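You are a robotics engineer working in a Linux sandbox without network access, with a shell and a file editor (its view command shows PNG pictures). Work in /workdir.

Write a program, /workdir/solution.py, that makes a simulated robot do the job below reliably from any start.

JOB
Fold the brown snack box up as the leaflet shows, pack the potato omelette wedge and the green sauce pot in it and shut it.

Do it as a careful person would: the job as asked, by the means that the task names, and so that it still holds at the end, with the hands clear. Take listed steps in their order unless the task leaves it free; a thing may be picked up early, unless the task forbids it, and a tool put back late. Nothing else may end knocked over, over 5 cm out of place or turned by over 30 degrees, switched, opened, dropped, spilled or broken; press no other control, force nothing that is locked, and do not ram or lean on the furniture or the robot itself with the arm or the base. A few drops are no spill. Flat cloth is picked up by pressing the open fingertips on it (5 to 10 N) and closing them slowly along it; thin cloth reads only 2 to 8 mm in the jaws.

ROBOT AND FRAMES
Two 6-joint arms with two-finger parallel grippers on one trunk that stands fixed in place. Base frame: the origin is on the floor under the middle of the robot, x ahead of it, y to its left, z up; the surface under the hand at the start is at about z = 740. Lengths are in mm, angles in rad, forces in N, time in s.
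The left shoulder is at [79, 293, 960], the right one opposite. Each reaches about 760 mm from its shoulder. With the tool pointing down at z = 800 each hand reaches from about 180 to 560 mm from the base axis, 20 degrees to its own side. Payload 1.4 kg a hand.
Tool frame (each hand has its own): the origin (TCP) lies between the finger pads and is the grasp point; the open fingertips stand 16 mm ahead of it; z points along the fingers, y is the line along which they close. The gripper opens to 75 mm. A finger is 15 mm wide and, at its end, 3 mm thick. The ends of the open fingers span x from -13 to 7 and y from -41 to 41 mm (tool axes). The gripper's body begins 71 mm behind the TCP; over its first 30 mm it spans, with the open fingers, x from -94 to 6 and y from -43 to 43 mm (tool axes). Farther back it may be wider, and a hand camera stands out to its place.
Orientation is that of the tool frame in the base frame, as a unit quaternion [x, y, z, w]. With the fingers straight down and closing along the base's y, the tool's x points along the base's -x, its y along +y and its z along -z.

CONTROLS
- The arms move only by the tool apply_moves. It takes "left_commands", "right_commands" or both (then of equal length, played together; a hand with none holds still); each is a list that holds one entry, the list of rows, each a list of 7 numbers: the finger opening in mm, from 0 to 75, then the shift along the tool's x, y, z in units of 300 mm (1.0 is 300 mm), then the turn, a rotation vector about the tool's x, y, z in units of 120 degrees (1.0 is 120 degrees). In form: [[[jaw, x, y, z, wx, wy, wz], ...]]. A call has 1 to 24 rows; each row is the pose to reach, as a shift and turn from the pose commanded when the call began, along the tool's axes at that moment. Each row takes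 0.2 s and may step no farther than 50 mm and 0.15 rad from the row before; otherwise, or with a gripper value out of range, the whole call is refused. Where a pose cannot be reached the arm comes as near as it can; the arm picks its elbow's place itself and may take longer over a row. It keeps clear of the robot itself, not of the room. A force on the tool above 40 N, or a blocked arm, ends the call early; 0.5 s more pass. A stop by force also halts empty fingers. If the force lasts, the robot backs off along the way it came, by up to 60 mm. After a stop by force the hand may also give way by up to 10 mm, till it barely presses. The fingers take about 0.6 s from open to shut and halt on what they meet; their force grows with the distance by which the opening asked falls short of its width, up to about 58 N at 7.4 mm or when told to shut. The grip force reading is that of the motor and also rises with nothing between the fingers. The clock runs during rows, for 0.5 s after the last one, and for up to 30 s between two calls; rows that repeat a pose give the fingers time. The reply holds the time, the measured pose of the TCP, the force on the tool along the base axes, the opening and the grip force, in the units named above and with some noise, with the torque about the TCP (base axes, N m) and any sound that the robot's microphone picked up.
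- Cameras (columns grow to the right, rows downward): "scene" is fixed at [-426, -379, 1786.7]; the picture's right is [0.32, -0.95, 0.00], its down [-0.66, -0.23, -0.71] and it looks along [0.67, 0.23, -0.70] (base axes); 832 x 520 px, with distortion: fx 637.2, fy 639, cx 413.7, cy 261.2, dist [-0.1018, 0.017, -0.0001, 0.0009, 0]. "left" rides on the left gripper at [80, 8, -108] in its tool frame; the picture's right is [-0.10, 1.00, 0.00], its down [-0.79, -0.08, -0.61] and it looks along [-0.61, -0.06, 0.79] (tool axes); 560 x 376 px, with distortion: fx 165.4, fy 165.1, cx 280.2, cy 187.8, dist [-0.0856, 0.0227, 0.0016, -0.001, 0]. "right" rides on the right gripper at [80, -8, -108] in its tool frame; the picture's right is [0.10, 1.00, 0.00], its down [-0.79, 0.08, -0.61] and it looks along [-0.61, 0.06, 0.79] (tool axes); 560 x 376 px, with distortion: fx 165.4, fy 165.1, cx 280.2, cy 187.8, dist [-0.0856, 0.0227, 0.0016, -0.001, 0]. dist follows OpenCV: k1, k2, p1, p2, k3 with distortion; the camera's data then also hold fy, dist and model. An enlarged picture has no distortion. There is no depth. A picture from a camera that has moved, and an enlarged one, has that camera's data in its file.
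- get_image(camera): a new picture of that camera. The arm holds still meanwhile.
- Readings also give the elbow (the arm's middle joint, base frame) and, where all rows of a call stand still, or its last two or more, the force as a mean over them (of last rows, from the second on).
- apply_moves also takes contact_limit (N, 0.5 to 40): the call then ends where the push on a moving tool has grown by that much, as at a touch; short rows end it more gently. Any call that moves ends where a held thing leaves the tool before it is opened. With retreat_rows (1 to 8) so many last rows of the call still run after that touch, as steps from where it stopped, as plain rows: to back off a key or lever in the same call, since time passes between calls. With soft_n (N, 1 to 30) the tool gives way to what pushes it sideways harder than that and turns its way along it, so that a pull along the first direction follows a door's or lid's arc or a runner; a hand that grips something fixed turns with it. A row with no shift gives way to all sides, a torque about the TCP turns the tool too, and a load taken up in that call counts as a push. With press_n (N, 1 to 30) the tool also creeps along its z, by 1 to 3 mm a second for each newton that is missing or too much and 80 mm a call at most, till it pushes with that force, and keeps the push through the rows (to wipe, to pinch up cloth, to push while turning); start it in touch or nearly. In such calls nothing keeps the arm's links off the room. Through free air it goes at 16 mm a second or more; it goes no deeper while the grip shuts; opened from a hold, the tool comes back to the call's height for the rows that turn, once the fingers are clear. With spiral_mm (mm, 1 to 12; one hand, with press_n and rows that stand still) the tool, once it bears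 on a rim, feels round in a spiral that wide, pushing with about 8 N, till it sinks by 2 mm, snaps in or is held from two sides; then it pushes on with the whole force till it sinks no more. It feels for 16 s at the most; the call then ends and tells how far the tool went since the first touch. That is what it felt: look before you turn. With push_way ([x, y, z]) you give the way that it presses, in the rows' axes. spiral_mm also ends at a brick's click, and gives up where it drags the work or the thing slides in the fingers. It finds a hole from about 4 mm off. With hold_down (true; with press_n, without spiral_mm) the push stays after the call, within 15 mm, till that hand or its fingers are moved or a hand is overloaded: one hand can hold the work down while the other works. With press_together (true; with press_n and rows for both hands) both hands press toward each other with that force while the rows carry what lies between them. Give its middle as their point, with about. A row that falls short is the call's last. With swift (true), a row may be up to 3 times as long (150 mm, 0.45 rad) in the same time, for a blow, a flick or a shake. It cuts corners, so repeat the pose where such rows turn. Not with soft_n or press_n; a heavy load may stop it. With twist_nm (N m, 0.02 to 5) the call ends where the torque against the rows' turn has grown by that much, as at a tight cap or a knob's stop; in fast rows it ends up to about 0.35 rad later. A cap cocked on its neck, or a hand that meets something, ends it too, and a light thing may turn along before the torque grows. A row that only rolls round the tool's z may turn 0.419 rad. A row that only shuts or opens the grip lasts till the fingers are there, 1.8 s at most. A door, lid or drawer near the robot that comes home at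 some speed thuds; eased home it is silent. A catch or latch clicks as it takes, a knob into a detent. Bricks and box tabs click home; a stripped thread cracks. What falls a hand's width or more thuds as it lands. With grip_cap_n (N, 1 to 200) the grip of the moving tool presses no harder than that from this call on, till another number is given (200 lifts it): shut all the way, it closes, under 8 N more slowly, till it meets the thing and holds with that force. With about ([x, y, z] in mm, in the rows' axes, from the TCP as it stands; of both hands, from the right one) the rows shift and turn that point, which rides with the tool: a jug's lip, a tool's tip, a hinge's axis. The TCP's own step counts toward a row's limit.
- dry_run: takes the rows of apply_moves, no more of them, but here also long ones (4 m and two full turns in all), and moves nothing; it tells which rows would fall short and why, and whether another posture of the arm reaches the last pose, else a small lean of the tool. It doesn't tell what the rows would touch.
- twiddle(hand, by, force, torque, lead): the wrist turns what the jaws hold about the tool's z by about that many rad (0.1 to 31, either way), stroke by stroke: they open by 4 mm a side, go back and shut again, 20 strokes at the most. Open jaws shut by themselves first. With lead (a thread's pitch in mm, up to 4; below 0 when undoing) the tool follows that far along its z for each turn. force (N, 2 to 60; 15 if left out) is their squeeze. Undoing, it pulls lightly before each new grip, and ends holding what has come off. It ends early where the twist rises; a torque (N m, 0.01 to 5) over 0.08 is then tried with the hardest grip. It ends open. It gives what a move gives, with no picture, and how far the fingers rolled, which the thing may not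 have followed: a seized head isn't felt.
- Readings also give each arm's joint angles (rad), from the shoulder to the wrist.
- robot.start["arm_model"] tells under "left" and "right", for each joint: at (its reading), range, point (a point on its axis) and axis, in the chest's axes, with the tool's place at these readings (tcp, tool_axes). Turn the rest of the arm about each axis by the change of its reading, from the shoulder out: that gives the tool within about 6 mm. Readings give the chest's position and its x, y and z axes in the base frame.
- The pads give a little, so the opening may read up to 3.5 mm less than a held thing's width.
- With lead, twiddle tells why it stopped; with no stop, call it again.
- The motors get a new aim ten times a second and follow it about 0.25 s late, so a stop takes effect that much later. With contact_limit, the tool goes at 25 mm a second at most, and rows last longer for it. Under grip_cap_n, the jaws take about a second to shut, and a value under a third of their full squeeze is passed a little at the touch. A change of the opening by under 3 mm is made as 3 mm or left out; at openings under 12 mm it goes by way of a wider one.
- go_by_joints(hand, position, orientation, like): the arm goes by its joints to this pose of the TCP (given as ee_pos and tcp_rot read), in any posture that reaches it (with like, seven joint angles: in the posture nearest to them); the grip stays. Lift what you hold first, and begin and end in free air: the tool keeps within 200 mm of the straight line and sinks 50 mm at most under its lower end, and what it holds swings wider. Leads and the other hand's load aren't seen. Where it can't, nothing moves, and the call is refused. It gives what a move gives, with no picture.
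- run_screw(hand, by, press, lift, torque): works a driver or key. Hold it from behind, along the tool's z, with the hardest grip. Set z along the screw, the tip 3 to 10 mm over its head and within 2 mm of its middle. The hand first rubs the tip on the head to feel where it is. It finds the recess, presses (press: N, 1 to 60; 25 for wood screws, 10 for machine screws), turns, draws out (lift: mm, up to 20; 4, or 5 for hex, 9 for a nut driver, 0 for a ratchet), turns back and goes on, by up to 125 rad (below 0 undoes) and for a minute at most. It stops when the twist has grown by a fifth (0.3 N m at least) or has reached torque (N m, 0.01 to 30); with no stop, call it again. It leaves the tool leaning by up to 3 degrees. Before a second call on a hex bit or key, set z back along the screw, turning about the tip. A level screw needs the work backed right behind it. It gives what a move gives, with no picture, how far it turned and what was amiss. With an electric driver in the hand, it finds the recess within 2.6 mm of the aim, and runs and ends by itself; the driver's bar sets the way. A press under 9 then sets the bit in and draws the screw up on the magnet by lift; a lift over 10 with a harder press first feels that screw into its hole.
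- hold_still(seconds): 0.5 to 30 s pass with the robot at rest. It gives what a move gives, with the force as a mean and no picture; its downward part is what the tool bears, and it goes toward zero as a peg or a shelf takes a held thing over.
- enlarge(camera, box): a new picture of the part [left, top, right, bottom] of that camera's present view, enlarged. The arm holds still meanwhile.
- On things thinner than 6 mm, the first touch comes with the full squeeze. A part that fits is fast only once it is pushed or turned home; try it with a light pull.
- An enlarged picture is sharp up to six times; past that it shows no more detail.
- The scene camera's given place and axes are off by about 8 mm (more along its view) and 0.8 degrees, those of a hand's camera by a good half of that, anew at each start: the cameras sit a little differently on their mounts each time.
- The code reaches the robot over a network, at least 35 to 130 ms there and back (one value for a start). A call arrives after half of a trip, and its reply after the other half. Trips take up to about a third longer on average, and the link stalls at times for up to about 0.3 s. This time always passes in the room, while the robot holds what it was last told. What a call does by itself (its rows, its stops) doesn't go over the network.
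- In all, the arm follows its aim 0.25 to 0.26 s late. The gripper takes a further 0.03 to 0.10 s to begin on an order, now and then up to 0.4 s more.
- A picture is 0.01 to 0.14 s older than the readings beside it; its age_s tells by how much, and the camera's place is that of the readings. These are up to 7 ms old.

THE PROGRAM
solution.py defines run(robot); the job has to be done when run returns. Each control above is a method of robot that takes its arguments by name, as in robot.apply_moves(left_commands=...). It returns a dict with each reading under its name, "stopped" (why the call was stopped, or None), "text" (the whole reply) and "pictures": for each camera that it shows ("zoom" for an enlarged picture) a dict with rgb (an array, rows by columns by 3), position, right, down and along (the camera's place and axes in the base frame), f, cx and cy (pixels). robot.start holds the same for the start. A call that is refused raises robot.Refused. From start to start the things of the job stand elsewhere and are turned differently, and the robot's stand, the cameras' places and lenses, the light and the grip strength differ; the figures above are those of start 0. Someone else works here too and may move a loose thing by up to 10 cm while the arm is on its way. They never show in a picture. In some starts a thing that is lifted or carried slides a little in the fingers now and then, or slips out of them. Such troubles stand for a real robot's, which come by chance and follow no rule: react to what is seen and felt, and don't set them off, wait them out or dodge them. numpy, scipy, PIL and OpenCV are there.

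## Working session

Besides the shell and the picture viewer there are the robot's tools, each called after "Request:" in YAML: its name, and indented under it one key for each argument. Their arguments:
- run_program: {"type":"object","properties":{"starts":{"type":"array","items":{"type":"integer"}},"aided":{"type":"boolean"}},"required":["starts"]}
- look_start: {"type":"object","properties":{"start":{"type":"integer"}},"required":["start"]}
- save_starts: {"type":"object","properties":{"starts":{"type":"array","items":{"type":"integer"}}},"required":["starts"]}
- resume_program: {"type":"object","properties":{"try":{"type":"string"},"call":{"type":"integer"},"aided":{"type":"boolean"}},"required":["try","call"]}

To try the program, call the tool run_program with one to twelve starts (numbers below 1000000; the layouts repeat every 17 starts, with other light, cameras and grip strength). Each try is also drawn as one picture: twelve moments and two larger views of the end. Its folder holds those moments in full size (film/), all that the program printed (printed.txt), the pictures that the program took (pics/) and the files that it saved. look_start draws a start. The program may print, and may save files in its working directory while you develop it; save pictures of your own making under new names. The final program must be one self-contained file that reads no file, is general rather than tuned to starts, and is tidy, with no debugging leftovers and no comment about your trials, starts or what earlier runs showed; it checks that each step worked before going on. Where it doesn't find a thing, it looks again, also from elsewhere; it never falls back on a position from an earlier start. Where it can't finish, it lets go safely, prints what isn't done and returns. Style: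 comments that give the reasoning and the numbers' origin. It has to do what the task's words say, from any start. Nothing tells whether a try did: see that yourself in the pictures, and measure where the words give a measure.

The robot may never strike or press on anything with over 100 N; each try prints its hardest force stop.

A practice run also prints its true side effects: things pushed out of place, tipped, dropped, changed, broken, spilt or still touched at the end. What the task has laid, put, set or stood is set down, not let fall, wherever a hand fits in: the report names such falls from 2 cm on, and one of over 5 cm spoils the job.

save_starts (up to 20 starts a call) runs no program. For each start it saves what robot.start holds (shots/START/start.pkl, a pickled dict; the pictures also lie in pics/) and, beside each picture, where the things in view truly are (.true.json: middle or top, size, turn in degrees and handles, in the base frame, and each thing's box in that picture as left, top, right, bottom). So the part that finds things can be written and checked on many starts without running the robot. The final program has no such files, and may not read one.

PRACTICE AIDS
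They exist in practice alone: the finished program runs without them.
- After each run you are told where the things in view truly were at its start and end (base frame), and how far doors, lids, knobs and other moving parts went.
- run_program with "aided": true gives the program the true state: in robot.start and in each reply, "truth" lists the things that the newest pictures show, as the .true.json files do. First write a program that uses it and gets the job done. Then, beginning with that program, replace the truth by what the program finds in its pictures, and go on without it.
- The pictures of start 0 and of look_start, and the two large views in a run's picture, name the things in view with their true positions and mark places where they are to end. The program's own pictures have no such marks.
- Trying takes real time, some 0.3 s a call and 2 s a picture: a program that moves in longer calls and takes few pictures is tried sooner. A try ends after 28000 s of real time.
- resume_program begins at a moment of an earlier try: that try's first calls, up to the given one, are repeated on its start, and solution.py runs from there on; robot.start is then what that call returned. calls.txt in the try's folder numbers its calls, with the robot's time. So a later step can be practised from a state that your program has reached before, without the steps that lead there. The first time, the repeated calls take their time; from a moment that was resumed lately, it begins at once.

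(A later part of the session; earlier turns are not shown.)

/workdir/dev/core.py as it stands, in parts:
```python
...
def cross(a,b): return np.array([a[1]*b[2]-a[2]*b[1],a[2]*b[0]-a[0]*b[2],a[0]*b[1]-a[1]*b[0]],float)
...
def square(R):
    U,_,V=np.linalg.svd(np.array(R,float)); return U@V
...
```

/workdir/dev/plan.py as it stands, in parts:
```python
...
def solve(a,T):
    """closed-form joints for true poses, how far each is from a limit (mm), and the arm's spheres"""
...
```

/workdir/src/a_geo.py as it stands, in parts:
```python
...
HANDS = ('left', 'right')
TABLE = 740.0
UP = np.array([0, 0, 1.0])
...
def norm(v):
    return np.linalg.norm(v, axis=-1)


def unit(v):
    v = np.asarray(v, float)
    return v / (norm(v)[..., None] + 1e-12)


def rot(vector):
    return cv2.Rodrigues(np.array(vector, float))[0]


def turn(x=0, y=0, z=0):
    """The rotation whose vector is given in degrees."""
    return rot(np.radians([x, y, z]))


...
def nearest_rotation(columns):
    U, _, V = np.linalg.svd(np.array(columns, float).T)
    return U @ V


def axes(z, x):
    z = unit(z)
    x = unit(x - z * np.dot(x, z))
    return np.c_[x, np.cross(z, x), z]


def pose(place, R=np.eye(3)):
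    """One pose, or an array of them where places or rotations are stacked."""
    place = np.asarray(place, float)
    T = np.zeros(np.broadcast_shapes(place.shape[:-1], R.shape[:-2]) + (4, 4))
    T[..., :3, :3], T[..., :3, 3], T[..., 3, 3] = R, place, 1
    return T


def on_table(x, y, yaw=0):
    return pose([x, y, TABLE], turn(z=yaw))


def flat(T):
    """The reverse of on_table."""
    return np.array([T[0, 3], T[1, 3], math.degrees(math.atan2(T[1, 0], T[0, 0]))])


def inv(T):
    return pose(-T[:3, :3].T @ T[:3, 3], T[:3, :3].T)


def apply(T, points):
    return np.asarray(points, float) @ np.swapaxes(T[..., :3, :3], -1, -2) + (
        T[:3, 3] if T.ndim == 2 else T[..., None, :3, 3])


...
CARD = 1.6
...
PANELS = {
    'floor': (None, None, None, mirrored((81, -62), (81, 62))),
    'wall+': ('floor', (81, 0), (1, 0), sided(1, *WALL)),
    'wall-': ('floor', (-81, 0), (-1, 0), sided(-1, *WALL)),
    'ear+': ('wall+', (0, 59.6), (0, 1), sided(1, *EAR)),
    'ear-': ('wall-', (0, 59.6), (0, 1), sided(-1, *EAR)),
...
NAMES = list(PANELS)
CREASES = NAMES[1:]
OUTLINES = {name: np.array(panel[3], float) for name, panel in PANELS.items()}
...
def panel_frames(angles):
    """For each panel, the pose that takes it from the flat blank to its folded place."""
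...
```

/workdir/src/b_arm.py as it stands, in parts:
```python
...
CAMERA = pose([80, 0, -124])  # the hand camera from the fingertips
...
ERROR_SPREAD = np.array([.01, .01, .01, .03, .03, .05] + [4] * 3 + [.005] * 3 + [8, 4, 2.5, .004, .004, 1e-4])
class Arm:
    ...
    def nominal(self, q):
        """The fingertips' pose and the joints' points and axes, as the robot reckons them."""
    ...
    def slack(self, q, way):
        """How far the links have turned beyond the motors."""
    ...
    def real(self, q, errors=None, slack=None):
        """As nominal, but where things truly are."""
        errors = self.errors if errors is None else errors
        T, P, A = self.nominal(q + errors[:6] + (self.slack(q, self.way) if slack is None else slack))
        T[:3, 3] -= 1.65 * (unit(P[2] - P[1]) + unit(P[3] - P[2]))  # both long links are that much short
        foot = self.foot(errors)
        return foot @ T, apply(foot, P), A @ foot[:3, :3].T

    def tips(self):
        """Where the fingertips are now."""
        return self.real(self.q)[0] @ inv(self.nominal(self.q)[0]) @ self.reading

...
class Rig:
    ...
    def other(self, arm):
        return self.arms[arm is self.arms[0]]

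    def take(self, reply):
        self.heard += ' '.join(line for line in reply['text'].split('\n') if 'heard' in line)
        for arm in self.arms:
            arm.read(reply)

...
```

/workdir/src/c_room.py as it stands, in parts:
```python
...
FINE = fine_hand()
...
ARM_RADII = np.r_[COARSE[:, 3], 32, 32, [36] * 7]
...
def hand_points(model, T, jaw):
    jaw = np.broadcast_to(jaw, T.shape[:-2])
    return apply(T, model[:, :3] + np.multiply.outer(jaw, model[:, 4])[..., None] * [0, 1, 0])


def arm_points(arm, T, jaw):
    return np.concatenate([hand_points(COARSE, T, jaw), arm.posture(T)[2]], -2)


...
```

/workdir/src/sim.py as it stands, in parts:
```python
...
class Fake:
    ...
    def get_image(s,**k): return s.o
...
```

View /workdir/pics/m.png

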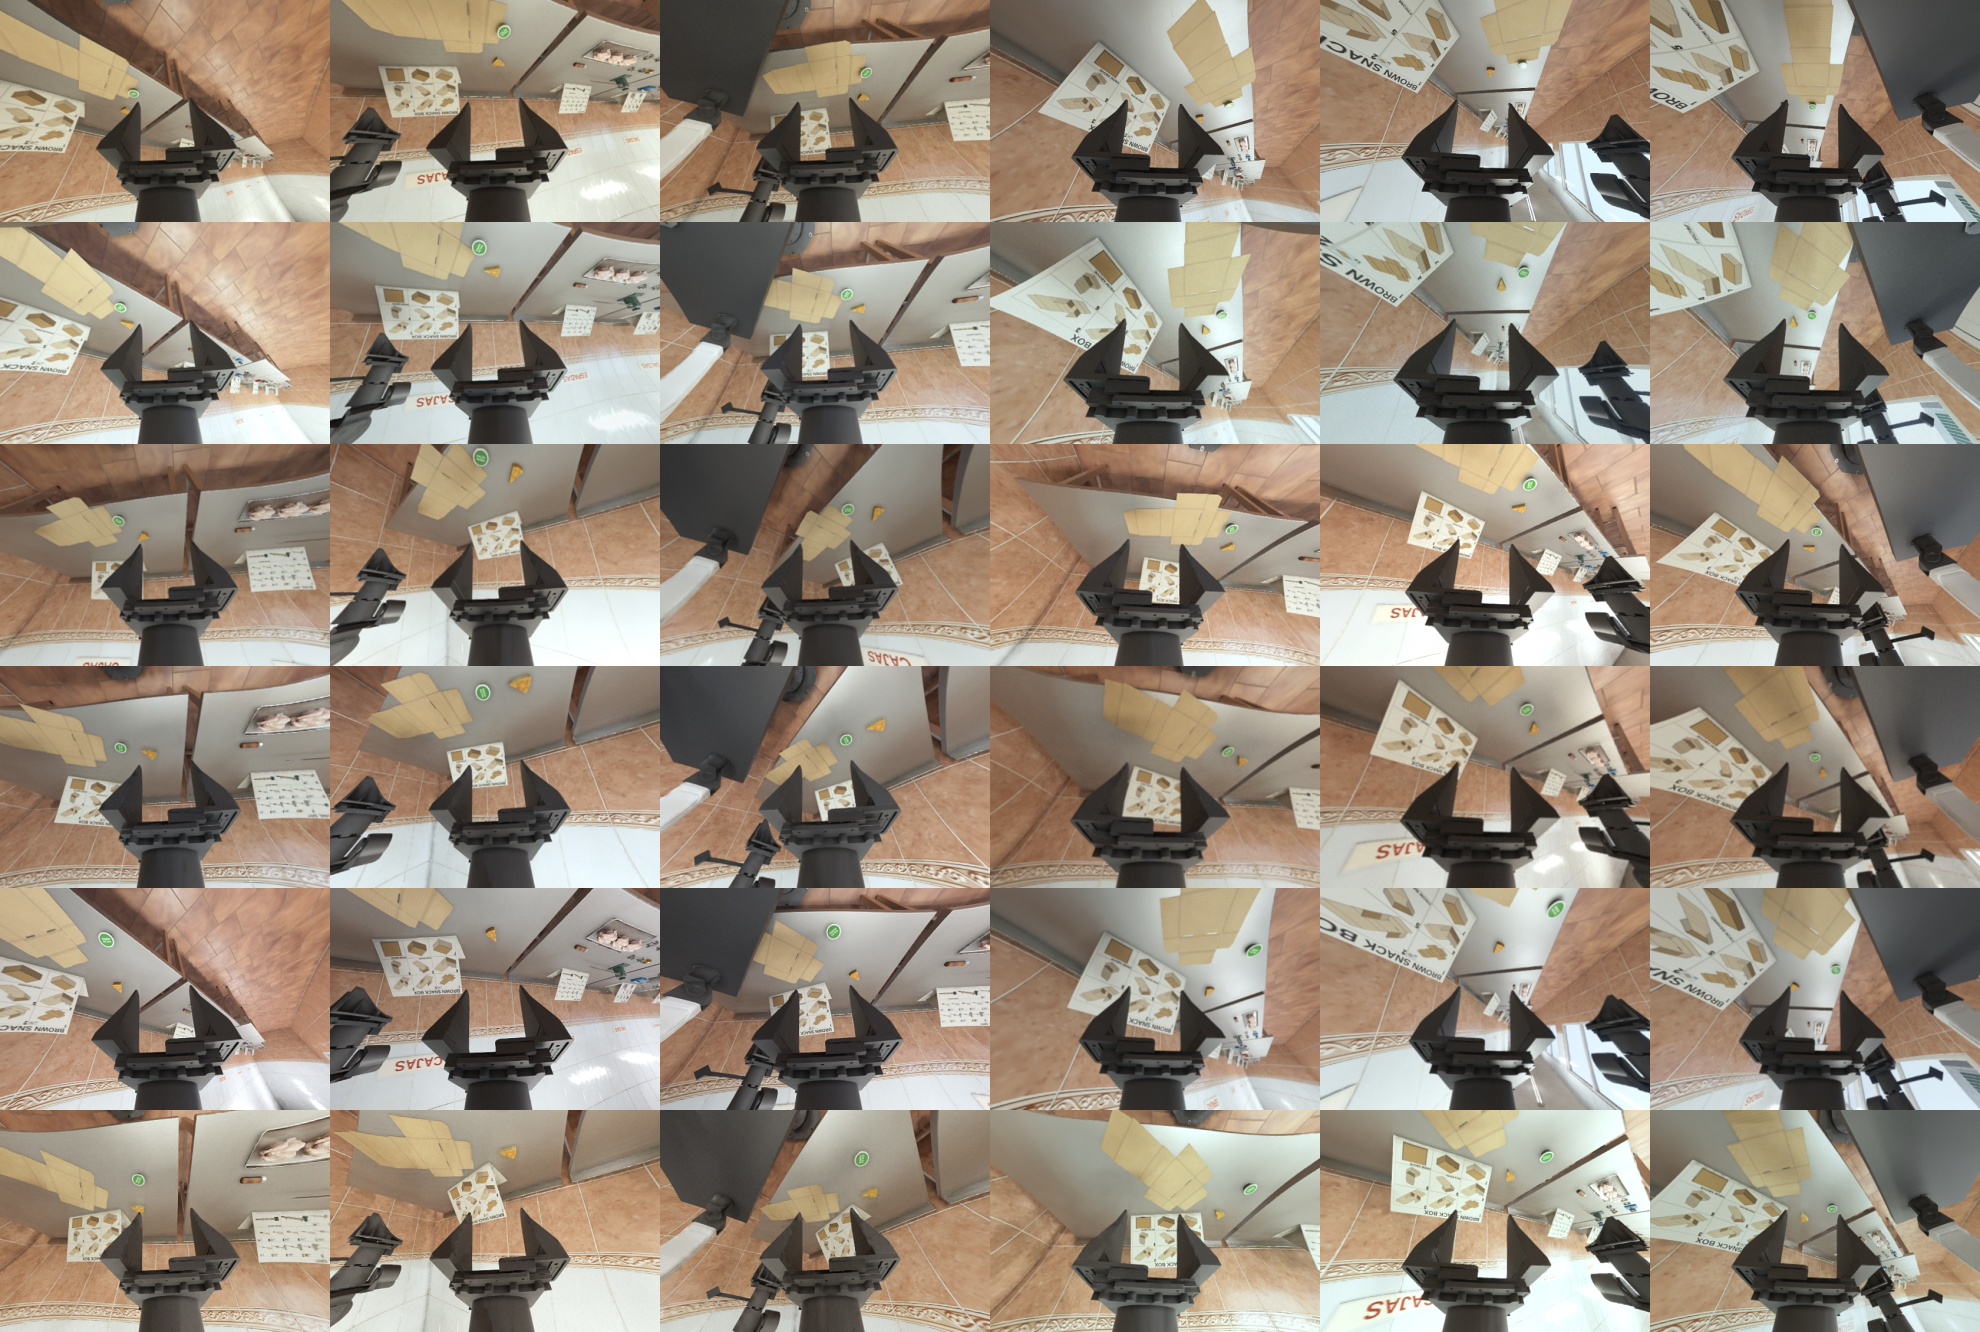

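```bash
cd /workdir/src; rm -f data.pkl; cat > d_eyes.py <<'E'

# ------------------------------------------------------------------ pictures

def small(d):
    return pose(d[:3], rot(d[3:]))


class View:
    """One picture of a hand camera, with the posture in which it was taken."""

    def __init__(self, picture, arm, mate):
        self.arm, self.q, self.slack = arm, arm.q.copy(), arm.slack(arm.q, arm.way)
        told = pose(picture['position'], nearest_rotation([picture[k] for k in ('right', 'down', 'along')]))
        self.mount = inv(arm.nominal(arm.q)[0] @ CAMERA) @ told
        self.focal = np.array([picture['f'], picture.get('fy', picture['f'])])
        self.centre = np.array([picture['cx'], picture['cy']]) - .5
        self.lens = picture.get('dist', np.zeros(5))
        self.size = np.array(picture['rgb'].shape[1::-1])
        # Ratios of the channels do not change with shade: yellowness, redness, and then brightness.
        red, green, blue = np.moveaxis(np.log(cv2.GaussianBlur(picture['rgb'].astype('f4'), (0, 0), .7) + 8), -1, 0)
        self.colours = np.dstack([2 * green - red - blue, red - green, green])
        # Spheres that stand for whatever of the robot may be in the way.
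        self.spheres = np.r_[hand_points(FINE, arm.tips(), arm.opening), arm_points(mate, mate.tips(), mate.opening)]
        self.radii = np.r_[FINE[:, 3] + 3, ARM_RADII + 15]

    def camera(self, errors=None):
        errors = self.arm.errors if errors is None else errors
        return self.arm.real(self.q, errors, self.slack)[0] @ CAMERA @ small(errors[6:12]) @ self.mount

    def pixels(self, points):
        """Project points given in the camera's axes."""
        x, y = np.moveaxis(np.clip(points[..., :2] / np.maximum(points[..., 2:], 1e-3), -2.6, 2.6), -1, 0)
        k1, k2, p1, p2, k3 = self.lens
        r = x * x + y * y
        scale = 1 + r * (k1 + r * (k2 + r * k3)) + 2 * (p1 * y + p2 * x)
        return np.stack([x * scale + p2 * r, y * scale + p1 * r], -1) * self.focal + self.centre

    def within(self, pixels, margin=2):
        return ((pixels > margin) & (pixels < self.size - 1 - margin)).all(-1)

    def read(self, pixels):
        return cv2.remap(self.colours, pixels.astype('f4'), None, cv2.INTER_LINEAR, borderMode=cv2.BORDER_REPLICATE)

    def unhidden(self, points):
        """Whether the robot leaves the line of sight to these points free."""
        eye = self.camera()[:3, 3]
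        rays, offsets = points - eye, self.spheres - eye
        along, length = unit(rays) @ offsets.T, norm(rays)[..., None]
        hit = (along > 0) & (along < length) & ((offsets ** 2).sum(1) - along ** 2 < self.radii ** 2)
        beam = eye + rays * np.clip((880 - eye[2]) / (rays[..., 2:] - 1e-9), 0, 1)
        return ~hit[..., norm(offsets) > 55].any(-1) & (beam[..., 0] > 130)

    def sample(self, points):
        """The colours at a grid of points in the base frame, and which of them are in sight."""
        local = apply(inv(self.camera()), points)
        pixels = self.pixels(local)
        return self.read(pixels), self.within(pixels) & (local[..., 2] > 20) & self.unhidden(points)
E
cat > data40.py <<'E'
import pickle,sys,time
for f in ('a_geo','b_arm','c_room','d_eyes'): exec(open(f+'.py').read())
np.set_printoptions(precision=2,suppress=True,linewidth=200)
STARTS=[0,1,2,3,5,7,9,11,12,13,14,15]
class R: pass
def load(s,cls=None):
    st,T,D=pickle.load(open(f'../runs/040_start{s}/data.pkl','rb')); r=R(); r.start=st; g=(cls or Planner)(r)
    return g,T,D
def view(g,d):
    kind,h,q,way,reading,opening,p=d; a=g.arms[h=='right']; m=g.other(a)
    m.q=np.array([0,-.1,1.55,1.45,np.pi/2,0]); m.reading=m.nominal(m.q)[0]; m.opening=75
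    a.q,a.way,a.reading,a.opening=q,way,reading,opening
    rgb=cv2.imdecode(p['rgb'],1); v=View(dict(p,rgb=rgb),a,m); v.rgb=rgb; v.kind=kind; return v
def true_box(T): b=T['box']; return on_table(*b['centre'][:2],b['yaw']-180)
E
cat > t.py <<'E'
from data40 import *
for s in STARTS:
    g,T,D=load(s); B=true_box(T); out=[]
    for h in HANDS:
        C=[];Tb=[];P=[];W=[]
        for d in D:
            if d[1]!=h or d[0]=='tips': continue
            v=view(g,d)
            X=apply(B,np.stack(np.meshgrid(np.linspace(-45,45,5),np.linspace(-200,100,12),[0]),-1)[:,:,0]); c,ok=v.sample(X)
            if ok.sum()>15: C.append(np.median(c[ok],0))
            X=apply(B,np.stack(np.meshgrid(np.linspace(185,215,3),np.linspace(-200,100,12),[0]),-1)[:,:,0]); c,ok=v.sample(X)
            if ok.sum()>15 and d[0]=='cal': Tb.append(np.median(c[ok],0))
        C=np.array(C);Tb=np.array(Tb); out.append(f'card {C.min(0)} {C.max(0)} table {np.median(Tb,0)}')
    print(s,*out)
E
python t.py
```

```text
0 card [0.18 0.12 5.11] [0.19 0.15 5.29] table [0.09 0.07 4.96] card [0.15 0.09 5.07] [0.16 0.11 5.24] table [0.04 0.03 5.03]
1 card [0.15 0.06 5.13] [0.17 0.09 5.38] table [0.07 0.01 4.98] card [0.17 0.03 5.1 ] [0.19 0.07 5.34] table [ 0.09 -0.03  5.08]
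2 card [0.15 0.1  4.95] [0.16 0.14 5.25] table [0.05 0.05 4.96] card [0.15 0.1  5.13] [0.16 0.15 5.36] table [0.05 0.05 5.06]
3 card [0.16 0.12 4.95] [0.17 0.14 5.13] table [0.06 0.06 4.83] card [0.15 0.13 4.98] [0.16 0.15 5.14] table [0.05 0.08 4.78]
5 card [0.12 0.12 4.98] [0.12 0.14 5.19] table [0.01 0.06 4.82] card [0.11 0.14 4.83] [0.12 0.18 5.2 ] table [0.03 0.05 4.89]
7 card [0.13 0.13 4.97] [0.15 0.15 5.19] table [0.03 0.05 4.92] card [0.15 0.16 4.87] [0.15 0.18 5.08] table [0.05 0.08 4.85]
9 card [0.18 0.09 5.08] [0.19 0.12 5.27] table [0.1  0.01 5.07] card [0.18 0.11 5.15] [0.18 0.13 5.28] table [0.09 0.02 5.05]
11 card [0.16 0.13 5.1 ] [0.18 0.16 5.29] table [0.08 0.05 5.13] card [0.17 0.14 5.03] [0.18 0.17 5.27] table [0.08 0.08 4.98]
12 card [0.09 0.11 4.97] [0.11 0.14 5.24] table [-0.02  0.1   4.86] card [0.13 0.09 4.88] [0.14 0.12 5.21] table [0.02 0.04 4.71]
13 card [0.14 0.14 5.02] [0.15 0.15 5.21] table [0.06 0.06 4.96] card [0.17 0.14 4.93] [0.18 0.16 5.24] table [0.06 0.06 4.86]
14 card [0.16 0.12 5.04] [0.17 0.16 5.23] table [0.03 0.12 4.8 ] card [0.2  0.05 5.06] [0.22 0.09 5.31] table [0.09 0.01 5.  ]
15 card [0.16 0.06 5.23] [0.18 0.1  5.36] table [0.07 0.03 5.06] card [0.15 0.08 5.05] [0.16 0.13 5.27] table [0.05 0.05 4.86]
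```

```bash
cd /workdir/src; cat > t.py <<'E'
from data40 import *
G=np.stack([*np.meshgrid(np.arange(20,900,4.),np.arange(-600,400,4.),indexing='ij'),np.full((220,250),TABLE)],-1)
rows=[]
for s in [0,1,2,7,12,14]:
    g,T,D=load(s); row=[]
    for d in D:
        if d[0] not in('home','far','mid'): continue
        v=view(g,d); c,ok=v.sample(G)
        im=np.dstack([np.clip(c[...,2]-4,0,1.5)*100,np.clip(c[...,0]+.1,0,.5)*500,np.clip(c[...,1],0,.5)*500]).astype('u1'); im[~ok]//=4
        row.append(cv2.resize(im[::-1,::-1],None,fx=1.3,fy=1.3))
    rows.append(np.hstack(row))
cv2.imwrite('../pics/m.png',np.vstack(rows))
E
time python t.py
```

```text
real	0m2.654s
user	0m1.989s
sys	0m0.533s
```

View /workdir/pics/m.png

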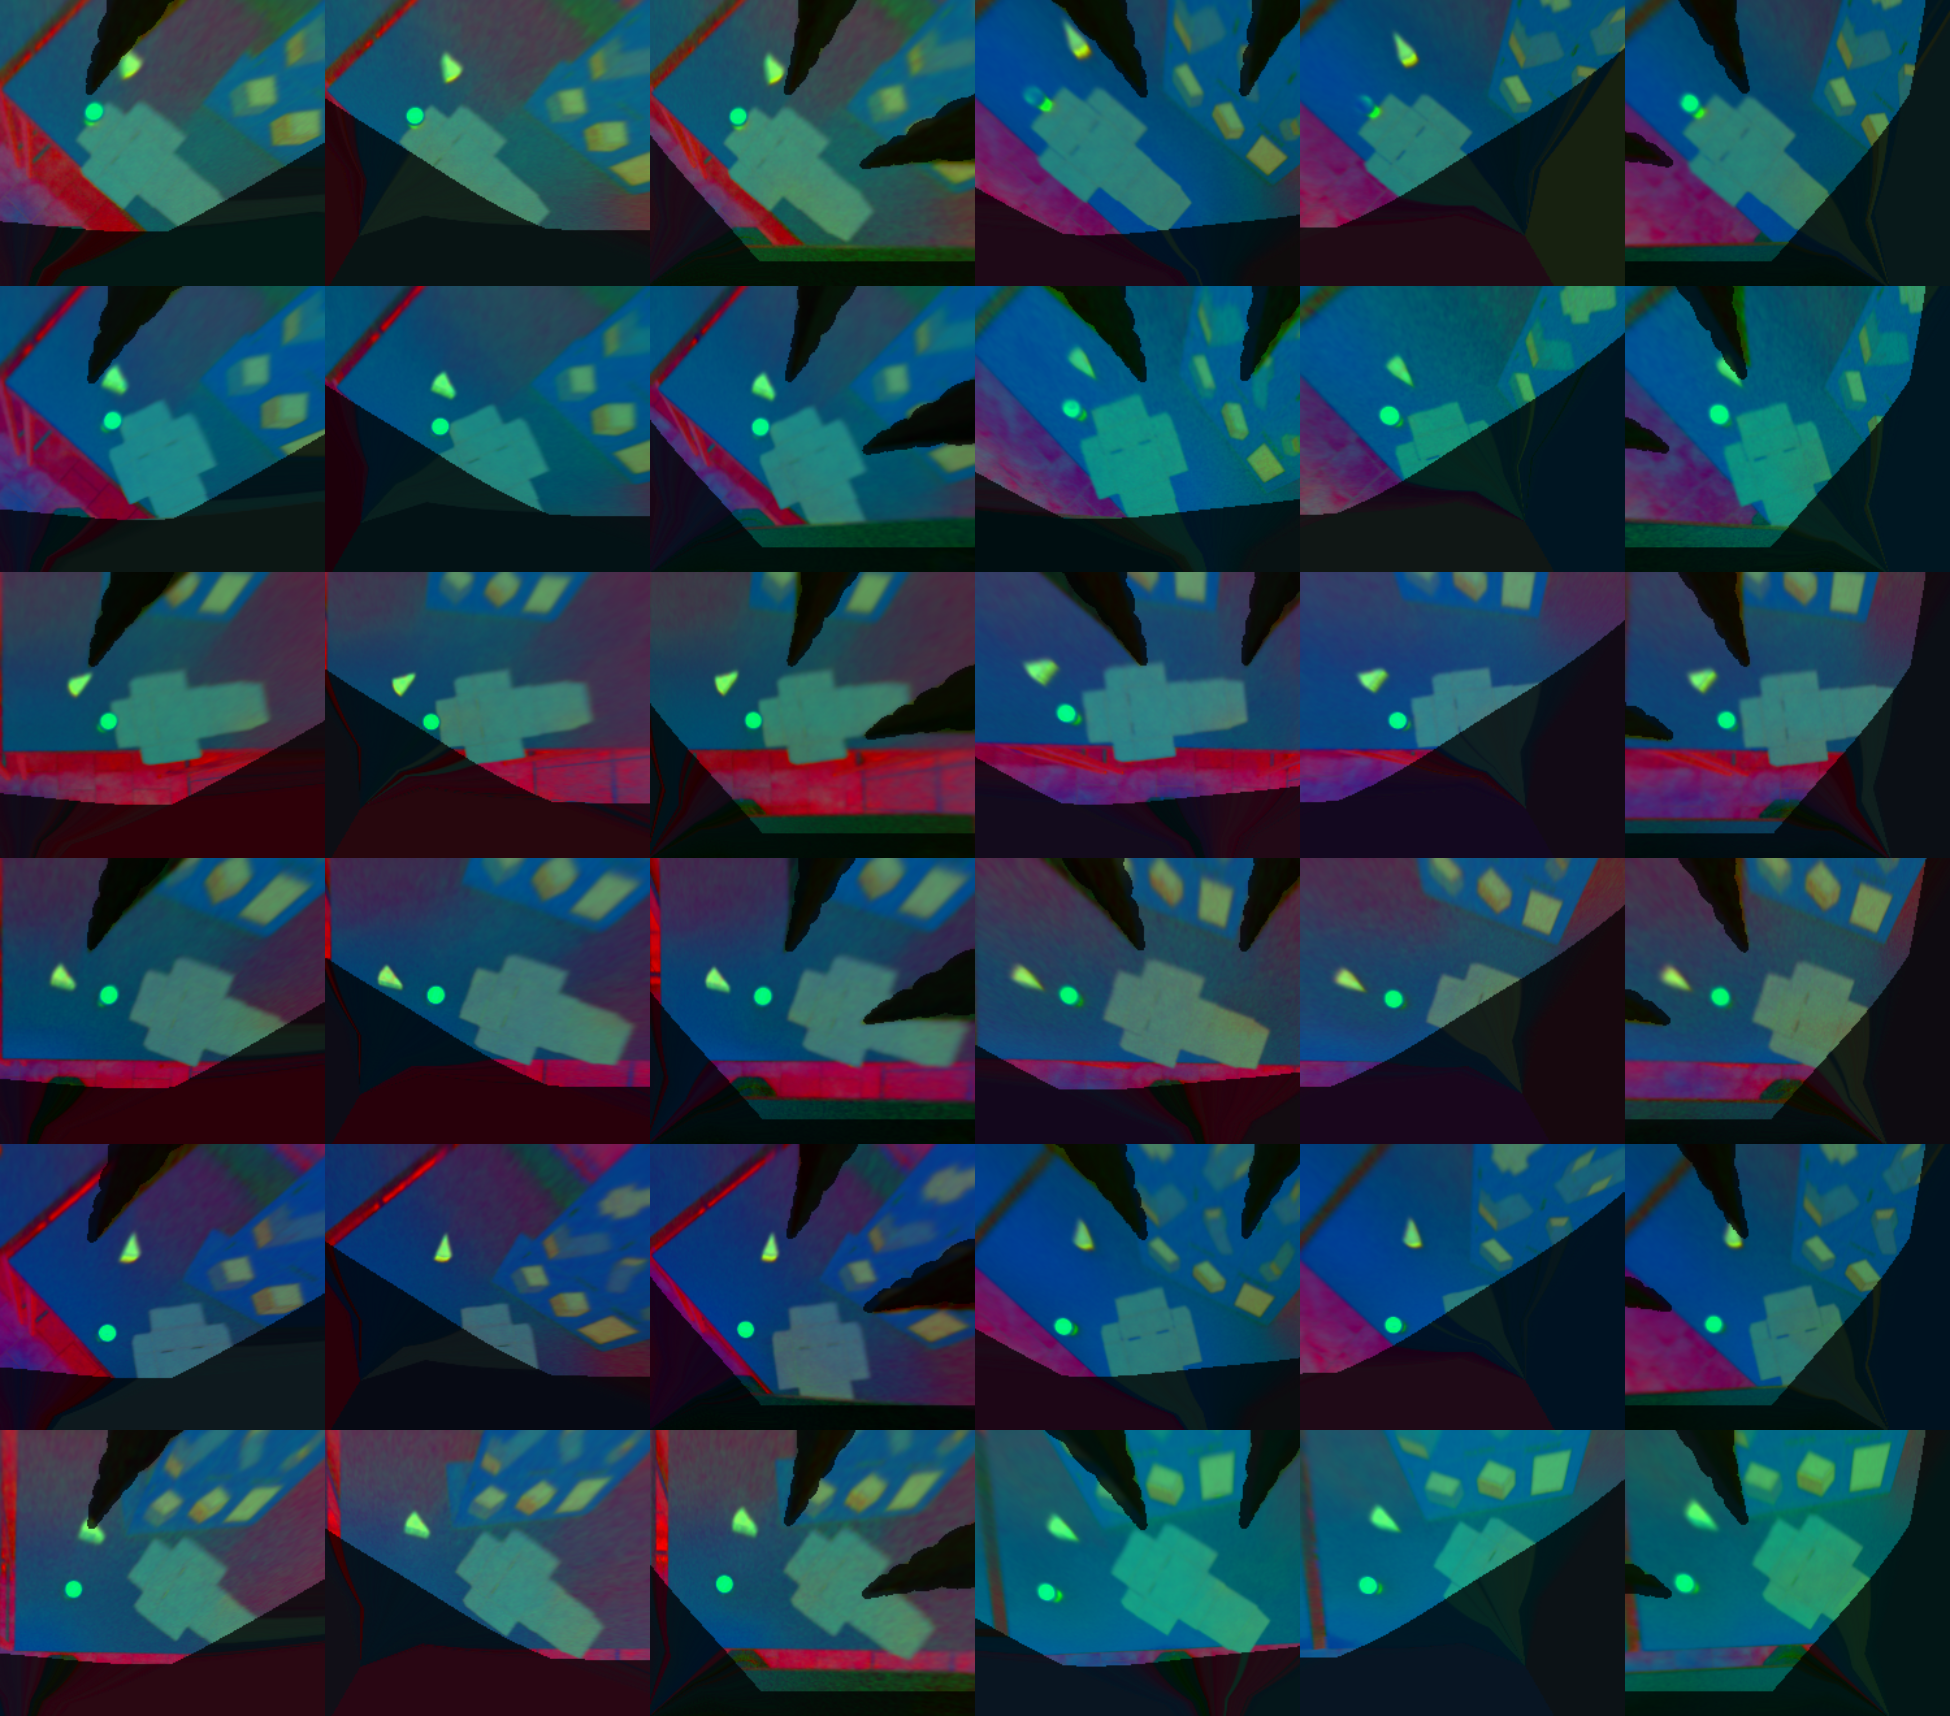

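```bash
cd /workdir/src; cat > t.py <<'E'
from data40 import *
rows=[]
for s in [0,1,9,12]:
    g,T,D=load(s); row=[]
    t=T['leaflet']; L=on_table(*t['centre'][:2],t['yaw'])
    if apply(inv(L),true_box(T)[:3,3])[1]>0: L=L@pose([0,0,0],turn(z=180))
    L=L@pose([0,-96.5,0]); print(flat(L))
    u,w=np.meshgrid(np.arange(-240,240,1.),np.arange(330,-30,-1.))
    X=apply(L,np.stack([u,w*.452,w*.892],-1))
    for d in D:
        if (d[0],d[1]) not in(('far','left'),('mid','left'),('home','right')): continue
        v=view(g,d); p=v.pixels(apply(inv(v.camera()),X)); im=cv2.remap(v.rgb,p.astype('f4'),None,1)[...,::-1].copy()
        cv2.rectangle(im,(30,33),(450,330),(0,0,255),1); row.append(im)
    rows.append(np.hstack(row))
cv2.imwrite('../pics/m.png',np.vstack(rows[:3]))
E
time python t.py
```

```text
[ 445.01 -364.27 -129.  ]
[ 412.43 -358.29 -138.  ]
[ 508.95 -208.65 -125.  ]
[ 424.8 -316.7 -118. ]
real	0m0.526s
user	0m0.543s
sys	0m0.028s
```

View /workdir/pics/m.png

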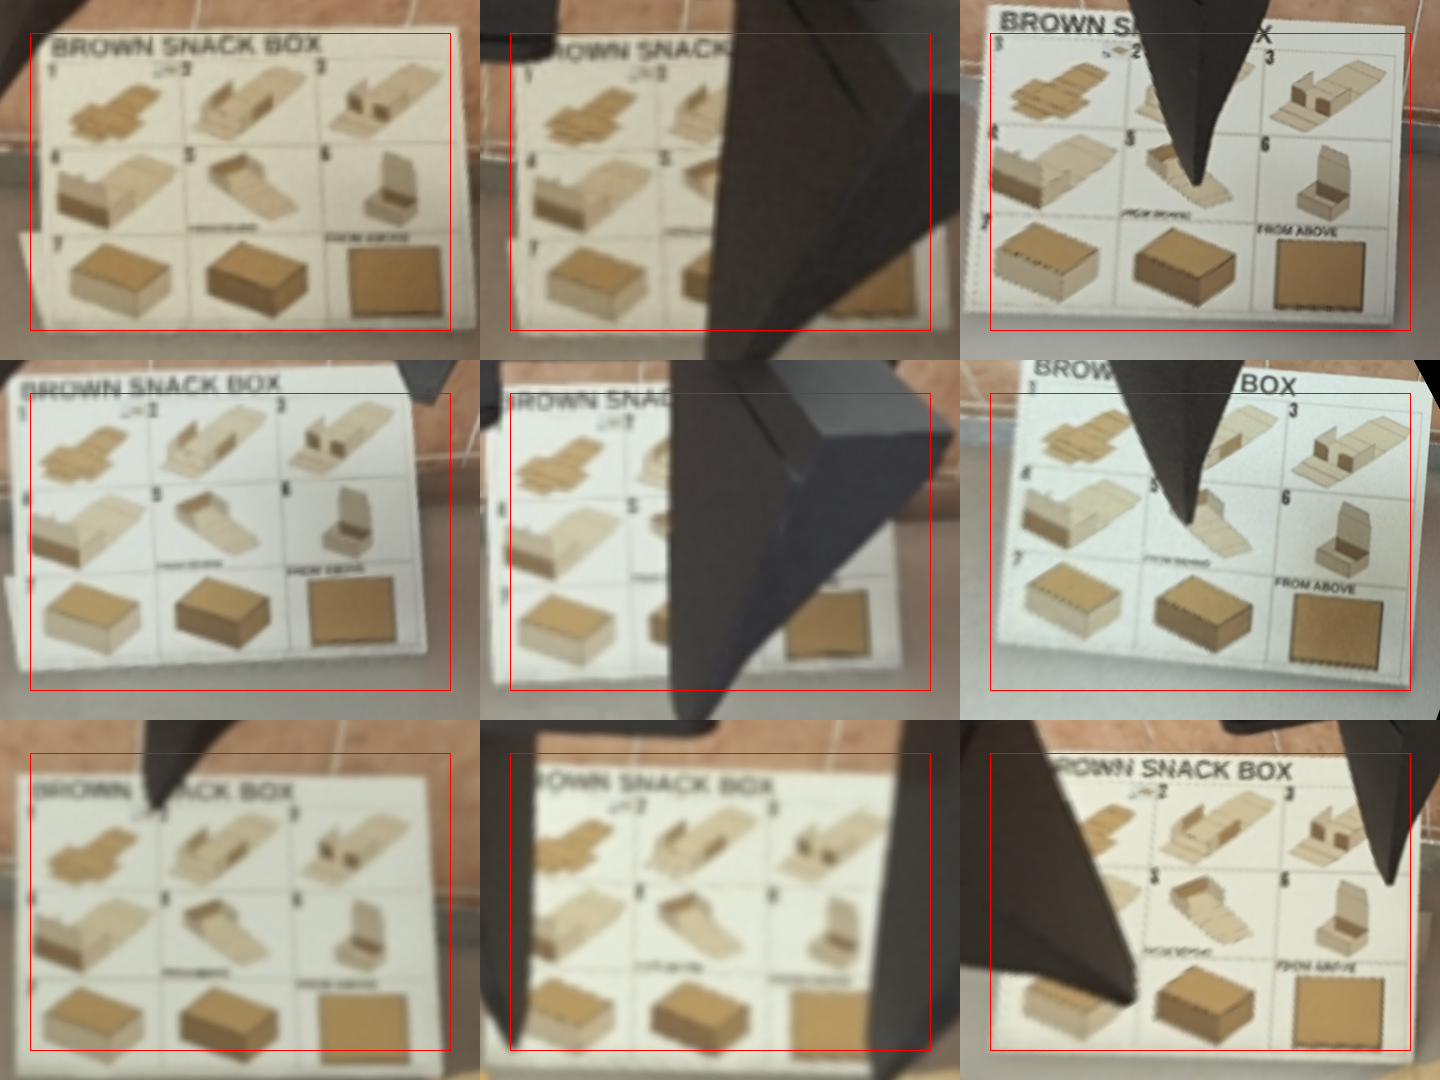

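```bash
cd /workdir/src; cat >> d_eyes.py <<'E'


def table_grid(middle, reach, cell):
    ticks = np.arange(-reach, reach + cell / 2, cell)
    return np.stack(np.meshgrid(middle[0] + ticks, middle[1] + ticks, [TABLE], indexing='ij'), -1)[:, :, 0]


def match(views, evidence, pattern, middle, reach, cell, yaws):
    """Slide and turn a pattern of (x, y, z, weight) over the table; give the best pose and its score.

    evidence turns a view's colours into -1 to 1. The score is 1 where all of the pattern is seen and agrees.
    """
    rim = math.ceil(norm(pattern[:, :2]).max() / cell)
    grid = table_grid(middle, cell * (reach // cell + rim), cell)
    levels = {}
    for z in np.unique(pattern[:, 2]):
        samples = [(view, *view.sample(grid + z * UP)) for view in views]
        total = sum(evidence(view, colours) * seen for view, colours, seen in samples)
        levels[z] = (total / np.maximum(sum(seen for _, _, seen in samples), 1)).astype('f4')
    best = None, -1
    for yaw in yaws:
        score = 0
        for z, level in levels.items():
            own, kernel = pattern[pattern[:, 2] == z], np.zeros((2 * rim + 1,) * 2, 'f4')
            np.add.at(kernel, tuple(np.rint(own[:, :3] @ turn(z=yaw)[:2].T / cell).astype(int).T + rim), own[:, 3])
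            score = score + cv2.matchTemplate(level, kernel, cv2.TM_CCORR) / abs(pattern[:, 3]).sum()
        score = cv2.GaussianBlur(score, (3, 3), .7)
        if score.max() > best[1]:
            peak = np.add(np.unravel_index(score.argmax(), score.shape), rim)
            best = on_table(*grid[tuple(peak)][:2], yaw), score.max()
    return best


def outline_pattern(polygons, z, band, cell):
    """A pattern that asks for the colour inside the polygons and against it in a band around them."""
    half = math.ceil((max(abs(p[:, :2]).max() for p in polygons) + band) / cell) + 1
    inside = np.zeros((2 * half + 1,) * 2, 'u1')
    for polygon in polygons:
        cv2.fillPoly(inside, [np.rint((polygon[:, 1::-1] / cell + half) * 16).astype(int)], 1, shift=4)
    outside = (cv2.distanceTransform(1 - inside, cv2.DIST_L2, 5) * cell <= band) & (inside == 0)
    return np.concatenate([np.c_[(np.argwhere(mask) - half) * cell, np.tile([z, sign / mask.sum()], (mask.sum(), 1))]
                           for mask, sign in ((inside, 1), (outside, -1))])


# ------------------------------------------------------------------ the box's edges in a picture

def edge_points(spacing=5):
    """Points along all outlines: panel, the crease that they lie on (0 for a cut edge), x, y, direction."""
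    points = []
    for index, (name, corners) in enumerate(OUTLINES.items()):
        own = [k for k, other in enumerate(NAMES) if k and name in (other, PANELS[other][0])]
        for a, b in zip(corners, np.roll(corners, -1, 0)):
            for along in np.linspace(3, norm(b - a) - 3, int(norm(b - a) / spacing)) if norm(b - a) > 12 else ():
                p = a + unit(b - a) * along
                crease = [k for k in own if abs(np.dot(p - PANELS[NAMES[k]][1], PANELS[NAMES[k]][2])) < .1]
                tab = 2 * (p[1] > 188 and 27 < abs(p[0]) < 62)  # the inner wall's two tabs stand out by 2
                points.append((index, max(crease, default=0), p[0], p[1] + tab, *unit(b - a)))
    return np.array(points)


EDGES = edge_points()
EDGE_PANEL, EDGE_CREASE = EDGES[:, :2].astype(int).T


def folded(frames, panels, points):
    return apply(np.array(list(frames.values()))[panels], points[:, None])[:, 0]


def panel_hits(frames, eye, points):
    """For each panel, how far along the line from the eye (0) to each point (1) it is met; inf for a miss."""
    hits = np.full((len(frames), len(points)), np.inf)
    for k, (name, frame) in enumerate(frames.items()):
        start = apply(inv(frame), eye)
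        rays = apply(inv(frame), points) - start
        part = (CARD / 2 - start[2]) / (rays[:, 2] + 1e-9)
        offsets = (start[:2] + part[:, None] * rays[:, :2])[:, None] - OUTLINES[name]
        sides = np.roll(OUTLINES[name], -1, 0) - OUTLINES[name]
        inside = (sides[:, 0] * offsets[..., 1] >= sides[:, 1] * offsets[..., 0]).all(1) & (part > 0)
        hits[k, inside] = part[inside]
    return hits


def silhouette(view, box, angles):
    """The edge points with no card before or behind them: panel, place on the blank, pixel, outward normal."""
    frames, to_camera = panel_frames(angles), inv(view.camera()) @ box
    eye, R = inv(to_camera)[:3, 3], np.array(list(frames.values()))[EDGE_PANEL, :3, :3]
    blank = np.c_[EDGES[:, 2:4], np.full(len(EDGES), CARD / 2)]
    P, along, face = folded(frames, EDGE_PANEL, blank), (R[..., :2] @ EDGES[:, 4:, None])[..., 0], R[..., 2]
    outward, side, reach = np.cross(along, face), unit(np.cross(along, P - eye)), norm(P - eye)
    facing = (side * outward).sum(1)
    side *= np.sign(facing)[:, None]
    blank[:, 2] += np.sign((side * face).sum(1)) * CARD / 2  # of the card's two faces, the one that shows outermost
    local = apply(to_camera, folded(frames, EDGE_PANEL, blank))
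    pixels = view.pixels(local)
    normals = unit((view.pixels(local + along @ to_camera[:3, :3].T) - pixels)[:, ::-1] * [1, -1])
    normals *= np.sign(((view.pixels(local + side @ to_camera[:3, :3].T) - pixels) * normals).sum(1))[:, None]
    bend = np.abs([99] + [angles[name] for name in CREASES])[EDGE_CREASE]
    use = np.flatnonzero((local[:, 2] > 15) & view.within(pixels, 4) & (abs(facing) > .1) & (bend > 25))
    beyond = P[use] + side[use] * np.maximum(2.5, 3 * reach[use] / view.focal[0])[:, None]
    hits = panel_hits(frames, eye, np.r_[beyond, P[use] + side[use] * 1.2]).min(0).reshape(2, -1)
    use = use[np.isinf(hits).all(0) & view.unhidden(apply(box, P[use]))]
    return EDGE_PANEL[use], blank[use], pixels[use], normals[use]


def find_edges(view, pixels, normals, reach):
    """Search along each normal for the step from card to something less yellow: its offset, and if found."""
    steps = np.arange(-reach - 4, reach + 5.0)
    line = pixels[:, None] + steps[:, None] * normals[:, None]
    C = sum(view.read(line + k * normals[:, None, ::-1] * [1, -1]) for k in range(-2, 3)) / 5 - view.arm.card
    inner, outer = (C[:, :-8] + C[:, 1:-7] + C[:, 2:-6]) / 3, (C[:, 6:-2] + C[:, 7:-1] + C[:, 8:]) / 3
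    drop = inner[..., 0] - outer[..., 0]
    # The table is 0.1 less yellow than the card; the robot's black parts are told by their darkness.
    good = (drop > .045) & (abs(inner[..., 0] - .03) < .1) & (inner[..., 2] > -1.2) & (outer[..., 2] > inner[..., 2] - .9)
    strength = good * view.within(line[:, 4:-4]) * np.minimum(drop, .2) * (1 - .4 * (steps[4:-4] / reach) ** 2)
    rows, peak = np.arange(len(C)), strength.argmax(1)
    # Sub-pixel place: how much of the window around the peak has the card's colour.
    profile = (C[rows[:, None], peak[:, None] + np.arange(9)] * ((inner - outer)[rows, peak] * [1, 2, 0])[:, None]).sum(-1)
    low, high = profile[:, 7:].mean(1, keepdims=True), profile[:, :2].mean(1, keepdims=True)
    share = np.clip((profile[:, 1:8] - low) / (high - low + 1e-9), -.2, 1.2)
    return steps[4:-4][peak] + share.sum(1) - 3.5, strength[rows, peak] > 0


# The filter's state: both arms' errors, the box's x, y and yaw, and the creases' angles.
ARM_PART, BOX_PART, ANGLE_PART = (np.arange(18), np.arange(18, 36)), np.arange(36, 39), np.arange(39, 49)
JITTER = np.array([.3] * 3 + [.0012] * 3)  # what the arm model misses at each picture: mm and rad


class Eyes(Planner):
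    """Keeps the estimates of the arms, the box and the things up to date from pictures."""

    def __init__(self, robot):
        super().__init__(robot)
        self.spread = np.diag(np.r_[ERROR_SPREAD, ERROR_SPREAD, [30, 30, 6], [.01] * 10] ** 2)

    def snap(self, arm):
        reply = self.robot.get_image(camera=arm.name)
        self.take(reply)
        return View(reply['pictures'][arm.name], arm, self.other(arm))

    def state(self):
        return np.r_[self.arms[0].errors, self.arms[1].errors, flat(self.box), [self.angles[n] for n in CREASES]]

    def set_state(self, x):
        for arm, part in zip(self.arms, ARM_PART):
            before = arm.real(arm.q_aim)[0]
            arm.errors = x[part]
            arm.aim = arm.real(arm.q_aim)[0] @ inv(before) @ arm.aim
        self.box, self.angles = on_table(*x[BOX_PART]), dict(zip(CREASES, x[ANGLE_PART]))

    def doubt(self, part, spread):
        self.spread[part, part] += np.square(spread)

    def fit(self, view, reaches=(14, 8, 4, 3)):
        """One iterated Kalman update from the box's silhouette; gives the edges that agree and those looked for."""
        start, x = np.r_[self.state(), np.zeros(6)], np.r_[self.state(), np.zeros(6)]
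        prior = np.diag(np.r_[np.zeros(49), JITTER ** -2.0])
        prior[:49, :49] = np.linalg.inv(self.spread)
        own = ARM_PART[view.arm is self.arms[1]]

        def camera(x):
            return small(x[49:]) @ inv(view.camera(x[own])) @ on_table(*x[BOX_PART])

        def points(x):
            return folded(panel_frames(dict(zip(CREASES, x[ANGLE_PART]))), panels, blank)

        def misses(to_camera, P):
            return ((view.pixels(apply(to_camera, P)) - seen) * normals).sum(1)

        for reach in reaches:
            panels, blank, pixels, normals = silhouette(view, view.camera() @ camera(x), dict(zip(CREASES, x[ANGLE_PART])))
            sought = len(panels)
            if sought < 8:
                return 0, sought
            offsets, found = find_edges(view, pixels, normals, reach)
            panels, blank, normals = panels[found], blank[found], normals[found]
            seen, to_camera, P = pixels[found] + offsets[found, None] * normals, camera(x), points(x)
            miss, J = misses(to_camera, P), np.zeros((len(P), len(x)))
            for k in np.r_[own, 36:55]:
                moved = x + 1e-5 * (np.arange(len(x)) == k)
                J[:, k] = ((misses(to_camera, points(moved)) if k in ANGLE_PART else misses(camera(moved), P)) - miss) / 1e-5
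            step = np.zeros(len(x))
            for scale in reach / 2 / 1.5 ** np.arange(4) + .2:
                # An edge point is good to about 1 px; those far beyond the shrinking scale lose their say.
                weight = 1 / (1 + ((miss + J @ step) / scale) ** 2) ** 2
                information = J.T @ (J * weight[:, None]) + prior
                step = -np.linalg.solve(information, J.T @ (weight * miss) + prior @ (x - start))
            x += step
        self.set_state(x[:49])
        self.spread = np.linalg.inv(information)[:49, :49]
        return (abs(miss + J @ step) < 1.2).sum(), sought

    def find_blank(self, views):
        """The flat blank is the one large patch of its shape that is yellower than the table around it."""
        def yellower(view, colours):
            table = np.median(colours[..., 0][(colours[..., 2] > 4.3) & (colours[..., 1] < .2)])
            return np.clip((colours[..., 0] - table - .05) / .05, -1, 1)

        pattern = outline_pattern(list(OUTLINES.values()), 0, 30, 8)
        box, score = match(views, yellower, pattern, (400, -80), 320, 8, range(0, 360, 5))
        if score < .35:
            return False
        self.box = box
        # Each camera has its own colour cast, so all later colours are taken relative to the card's.
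        inside = apply(box, table_grid((0, 0), 48, 8) * [1, 3, 0])
        for arm in self.arms:
            samples = [view.sample(inside) for view in views if view.arm is arm]
            arm.card = np.median(np.concatenate([colours[seen] for colours, seen in samples]), 0)
        return score
E
cat > t.py <<'E'
from data40 import *
out={}
for s in STARTS:
    t0=time.time(); g,T,D=load(s,Eyes); B=true_box(T)
    V=[view(g,d) for d in D if d[0] in('home','far','mid')]
    sc=g.find_blank(V); e0=flat(g.box)-flat(B); t1=time.time()
    q=[g.fit(v,(22,14,8,4,3)) for v in V]; e1=flat(g.box)-flat(B)
    C=[view(g,d) for d in D if d[0]=='cal']; q2=[g.fit(v) for v in C]; e2=flat(g.box)-flat(B)
    print(s,round(sc,2),e0.round(),e1.round(1),e2.round(1),np.sqrt(np.diag(g.spread)[36:39]).round(1),' '.join(f'{a}/{b}' for a,b in q),'| min',round(min(a/max(b,1) for a,b in q2),2),round(t1-t0,1),round(time.time()-t1,1))
    out[s]=g.state(),[a.card for a in g.arms],g.spread
pickle.dump(out,open('fit40.pkl','wb'))
E
time python t.py
```

```text
0 0.62 [-16.  -7.   1.] [-8.1  0.5  0.2] [-7.4  0.1  0.1] [5.6 3.6 0.4] 211/232 146/156 262/278 260/270 144/148 227/237 | min 0.81 0.4 1.7
1 0.47 [48. 25. 14.] [-7.5  0.4  0.3] [-8.8  0.3  0.3] [5.6 3.2 0.4] 178/194 131/137 187/233 194/199 94/94 184/191 | min 0.74 0.3 1.9
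2 0.67 [-15.  19.   2.] [-4.2  0.2 -0.5] [-1.9 -0.7 -0.5] [5.7 3.9 0.4] 249/277 248/258 198/221 264/273 134/136 218/229 | min 0.83 0.3 1.8
3 0.44 [-11.  17. 165.] [ 64.5  26.5 179.8] [ 65.6  26.7 179.7] [5.6 3.5 0.4] 117/229 63/153 120/278 121/253 50/155 113/238 | min 0.23 0.3 1.7
5 0.63 [-3.  4. -0.] [2.2 4.8 0.2] [2.4 3.4 0.1] [5.6 3.7 0.4] 219/225 209/209 253/270 225/227 108/108 202/203 | min 0.92 0.3 1.7
7 0.54 [14. -6. -2.] [-11.3   1.9  -0.2] [-11.6   1.5  -0.2] [5.7 3.5 0.4] 206/216 273/277 221/259 271/278 88/88 158/161 | min 0.87 0.3 1.8
9 0.72 [-10.  17.  -0.] [ 1.2 -2.5  0. ] [ 3.3 -2.2  0. ] [5.6 3.4 0.4] 222/225 185/186 254/258 277/278 82/82 164/165 | min 0.98 0.3 1.9
11 0.62 [ -7. -17.  -1.] [-5.3  4.4 -0.2] [-5.5  2.3 -0.5] [5.7 3.4 0.4] 149/162 152/154 251/266 240/245 82/85 175/180 | min 0.91 0.3 1.9
12 0.44 [  7.  37. 254.] [ 69.6  29.9 -96.6] [ 58.5  35.5 -96.4] [5.7 3.4 0.4] 59/196 76/101 37/240 37/238 25/98 24/218 | min 0.01 0.3 1.8
13 0.66 [4. 7. 4.] [-8.8  1.2 -0.4] [-8.1 -0.2 -0.6] [5.6 3.3 0.4] 207/210 154/154 240/263 218/219 97/97 194/194 | min 0.9 0.3 1.6
14 0.57 [ 1. 11. -0.] [-9.2  3.1 -0.2] [-9.8  2.4 -0.3] [5.7 3.6 0.4] 209/212 270/276 247/257 269/270 101/101 184/184 | min 0.98 0.3 1.7
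15 0.63 [-18.   2.   1.] [ 8.3  1.8 -0.4] [ 8.2  1.  -0.5] [5.6 3.5 0.4] 226/228 146/146 278/278 253/255 103/103 207/207 | min 0.98 0.3 1.7
real	0m25.036s
user	0m24.367s
sys	0m0.475s
```

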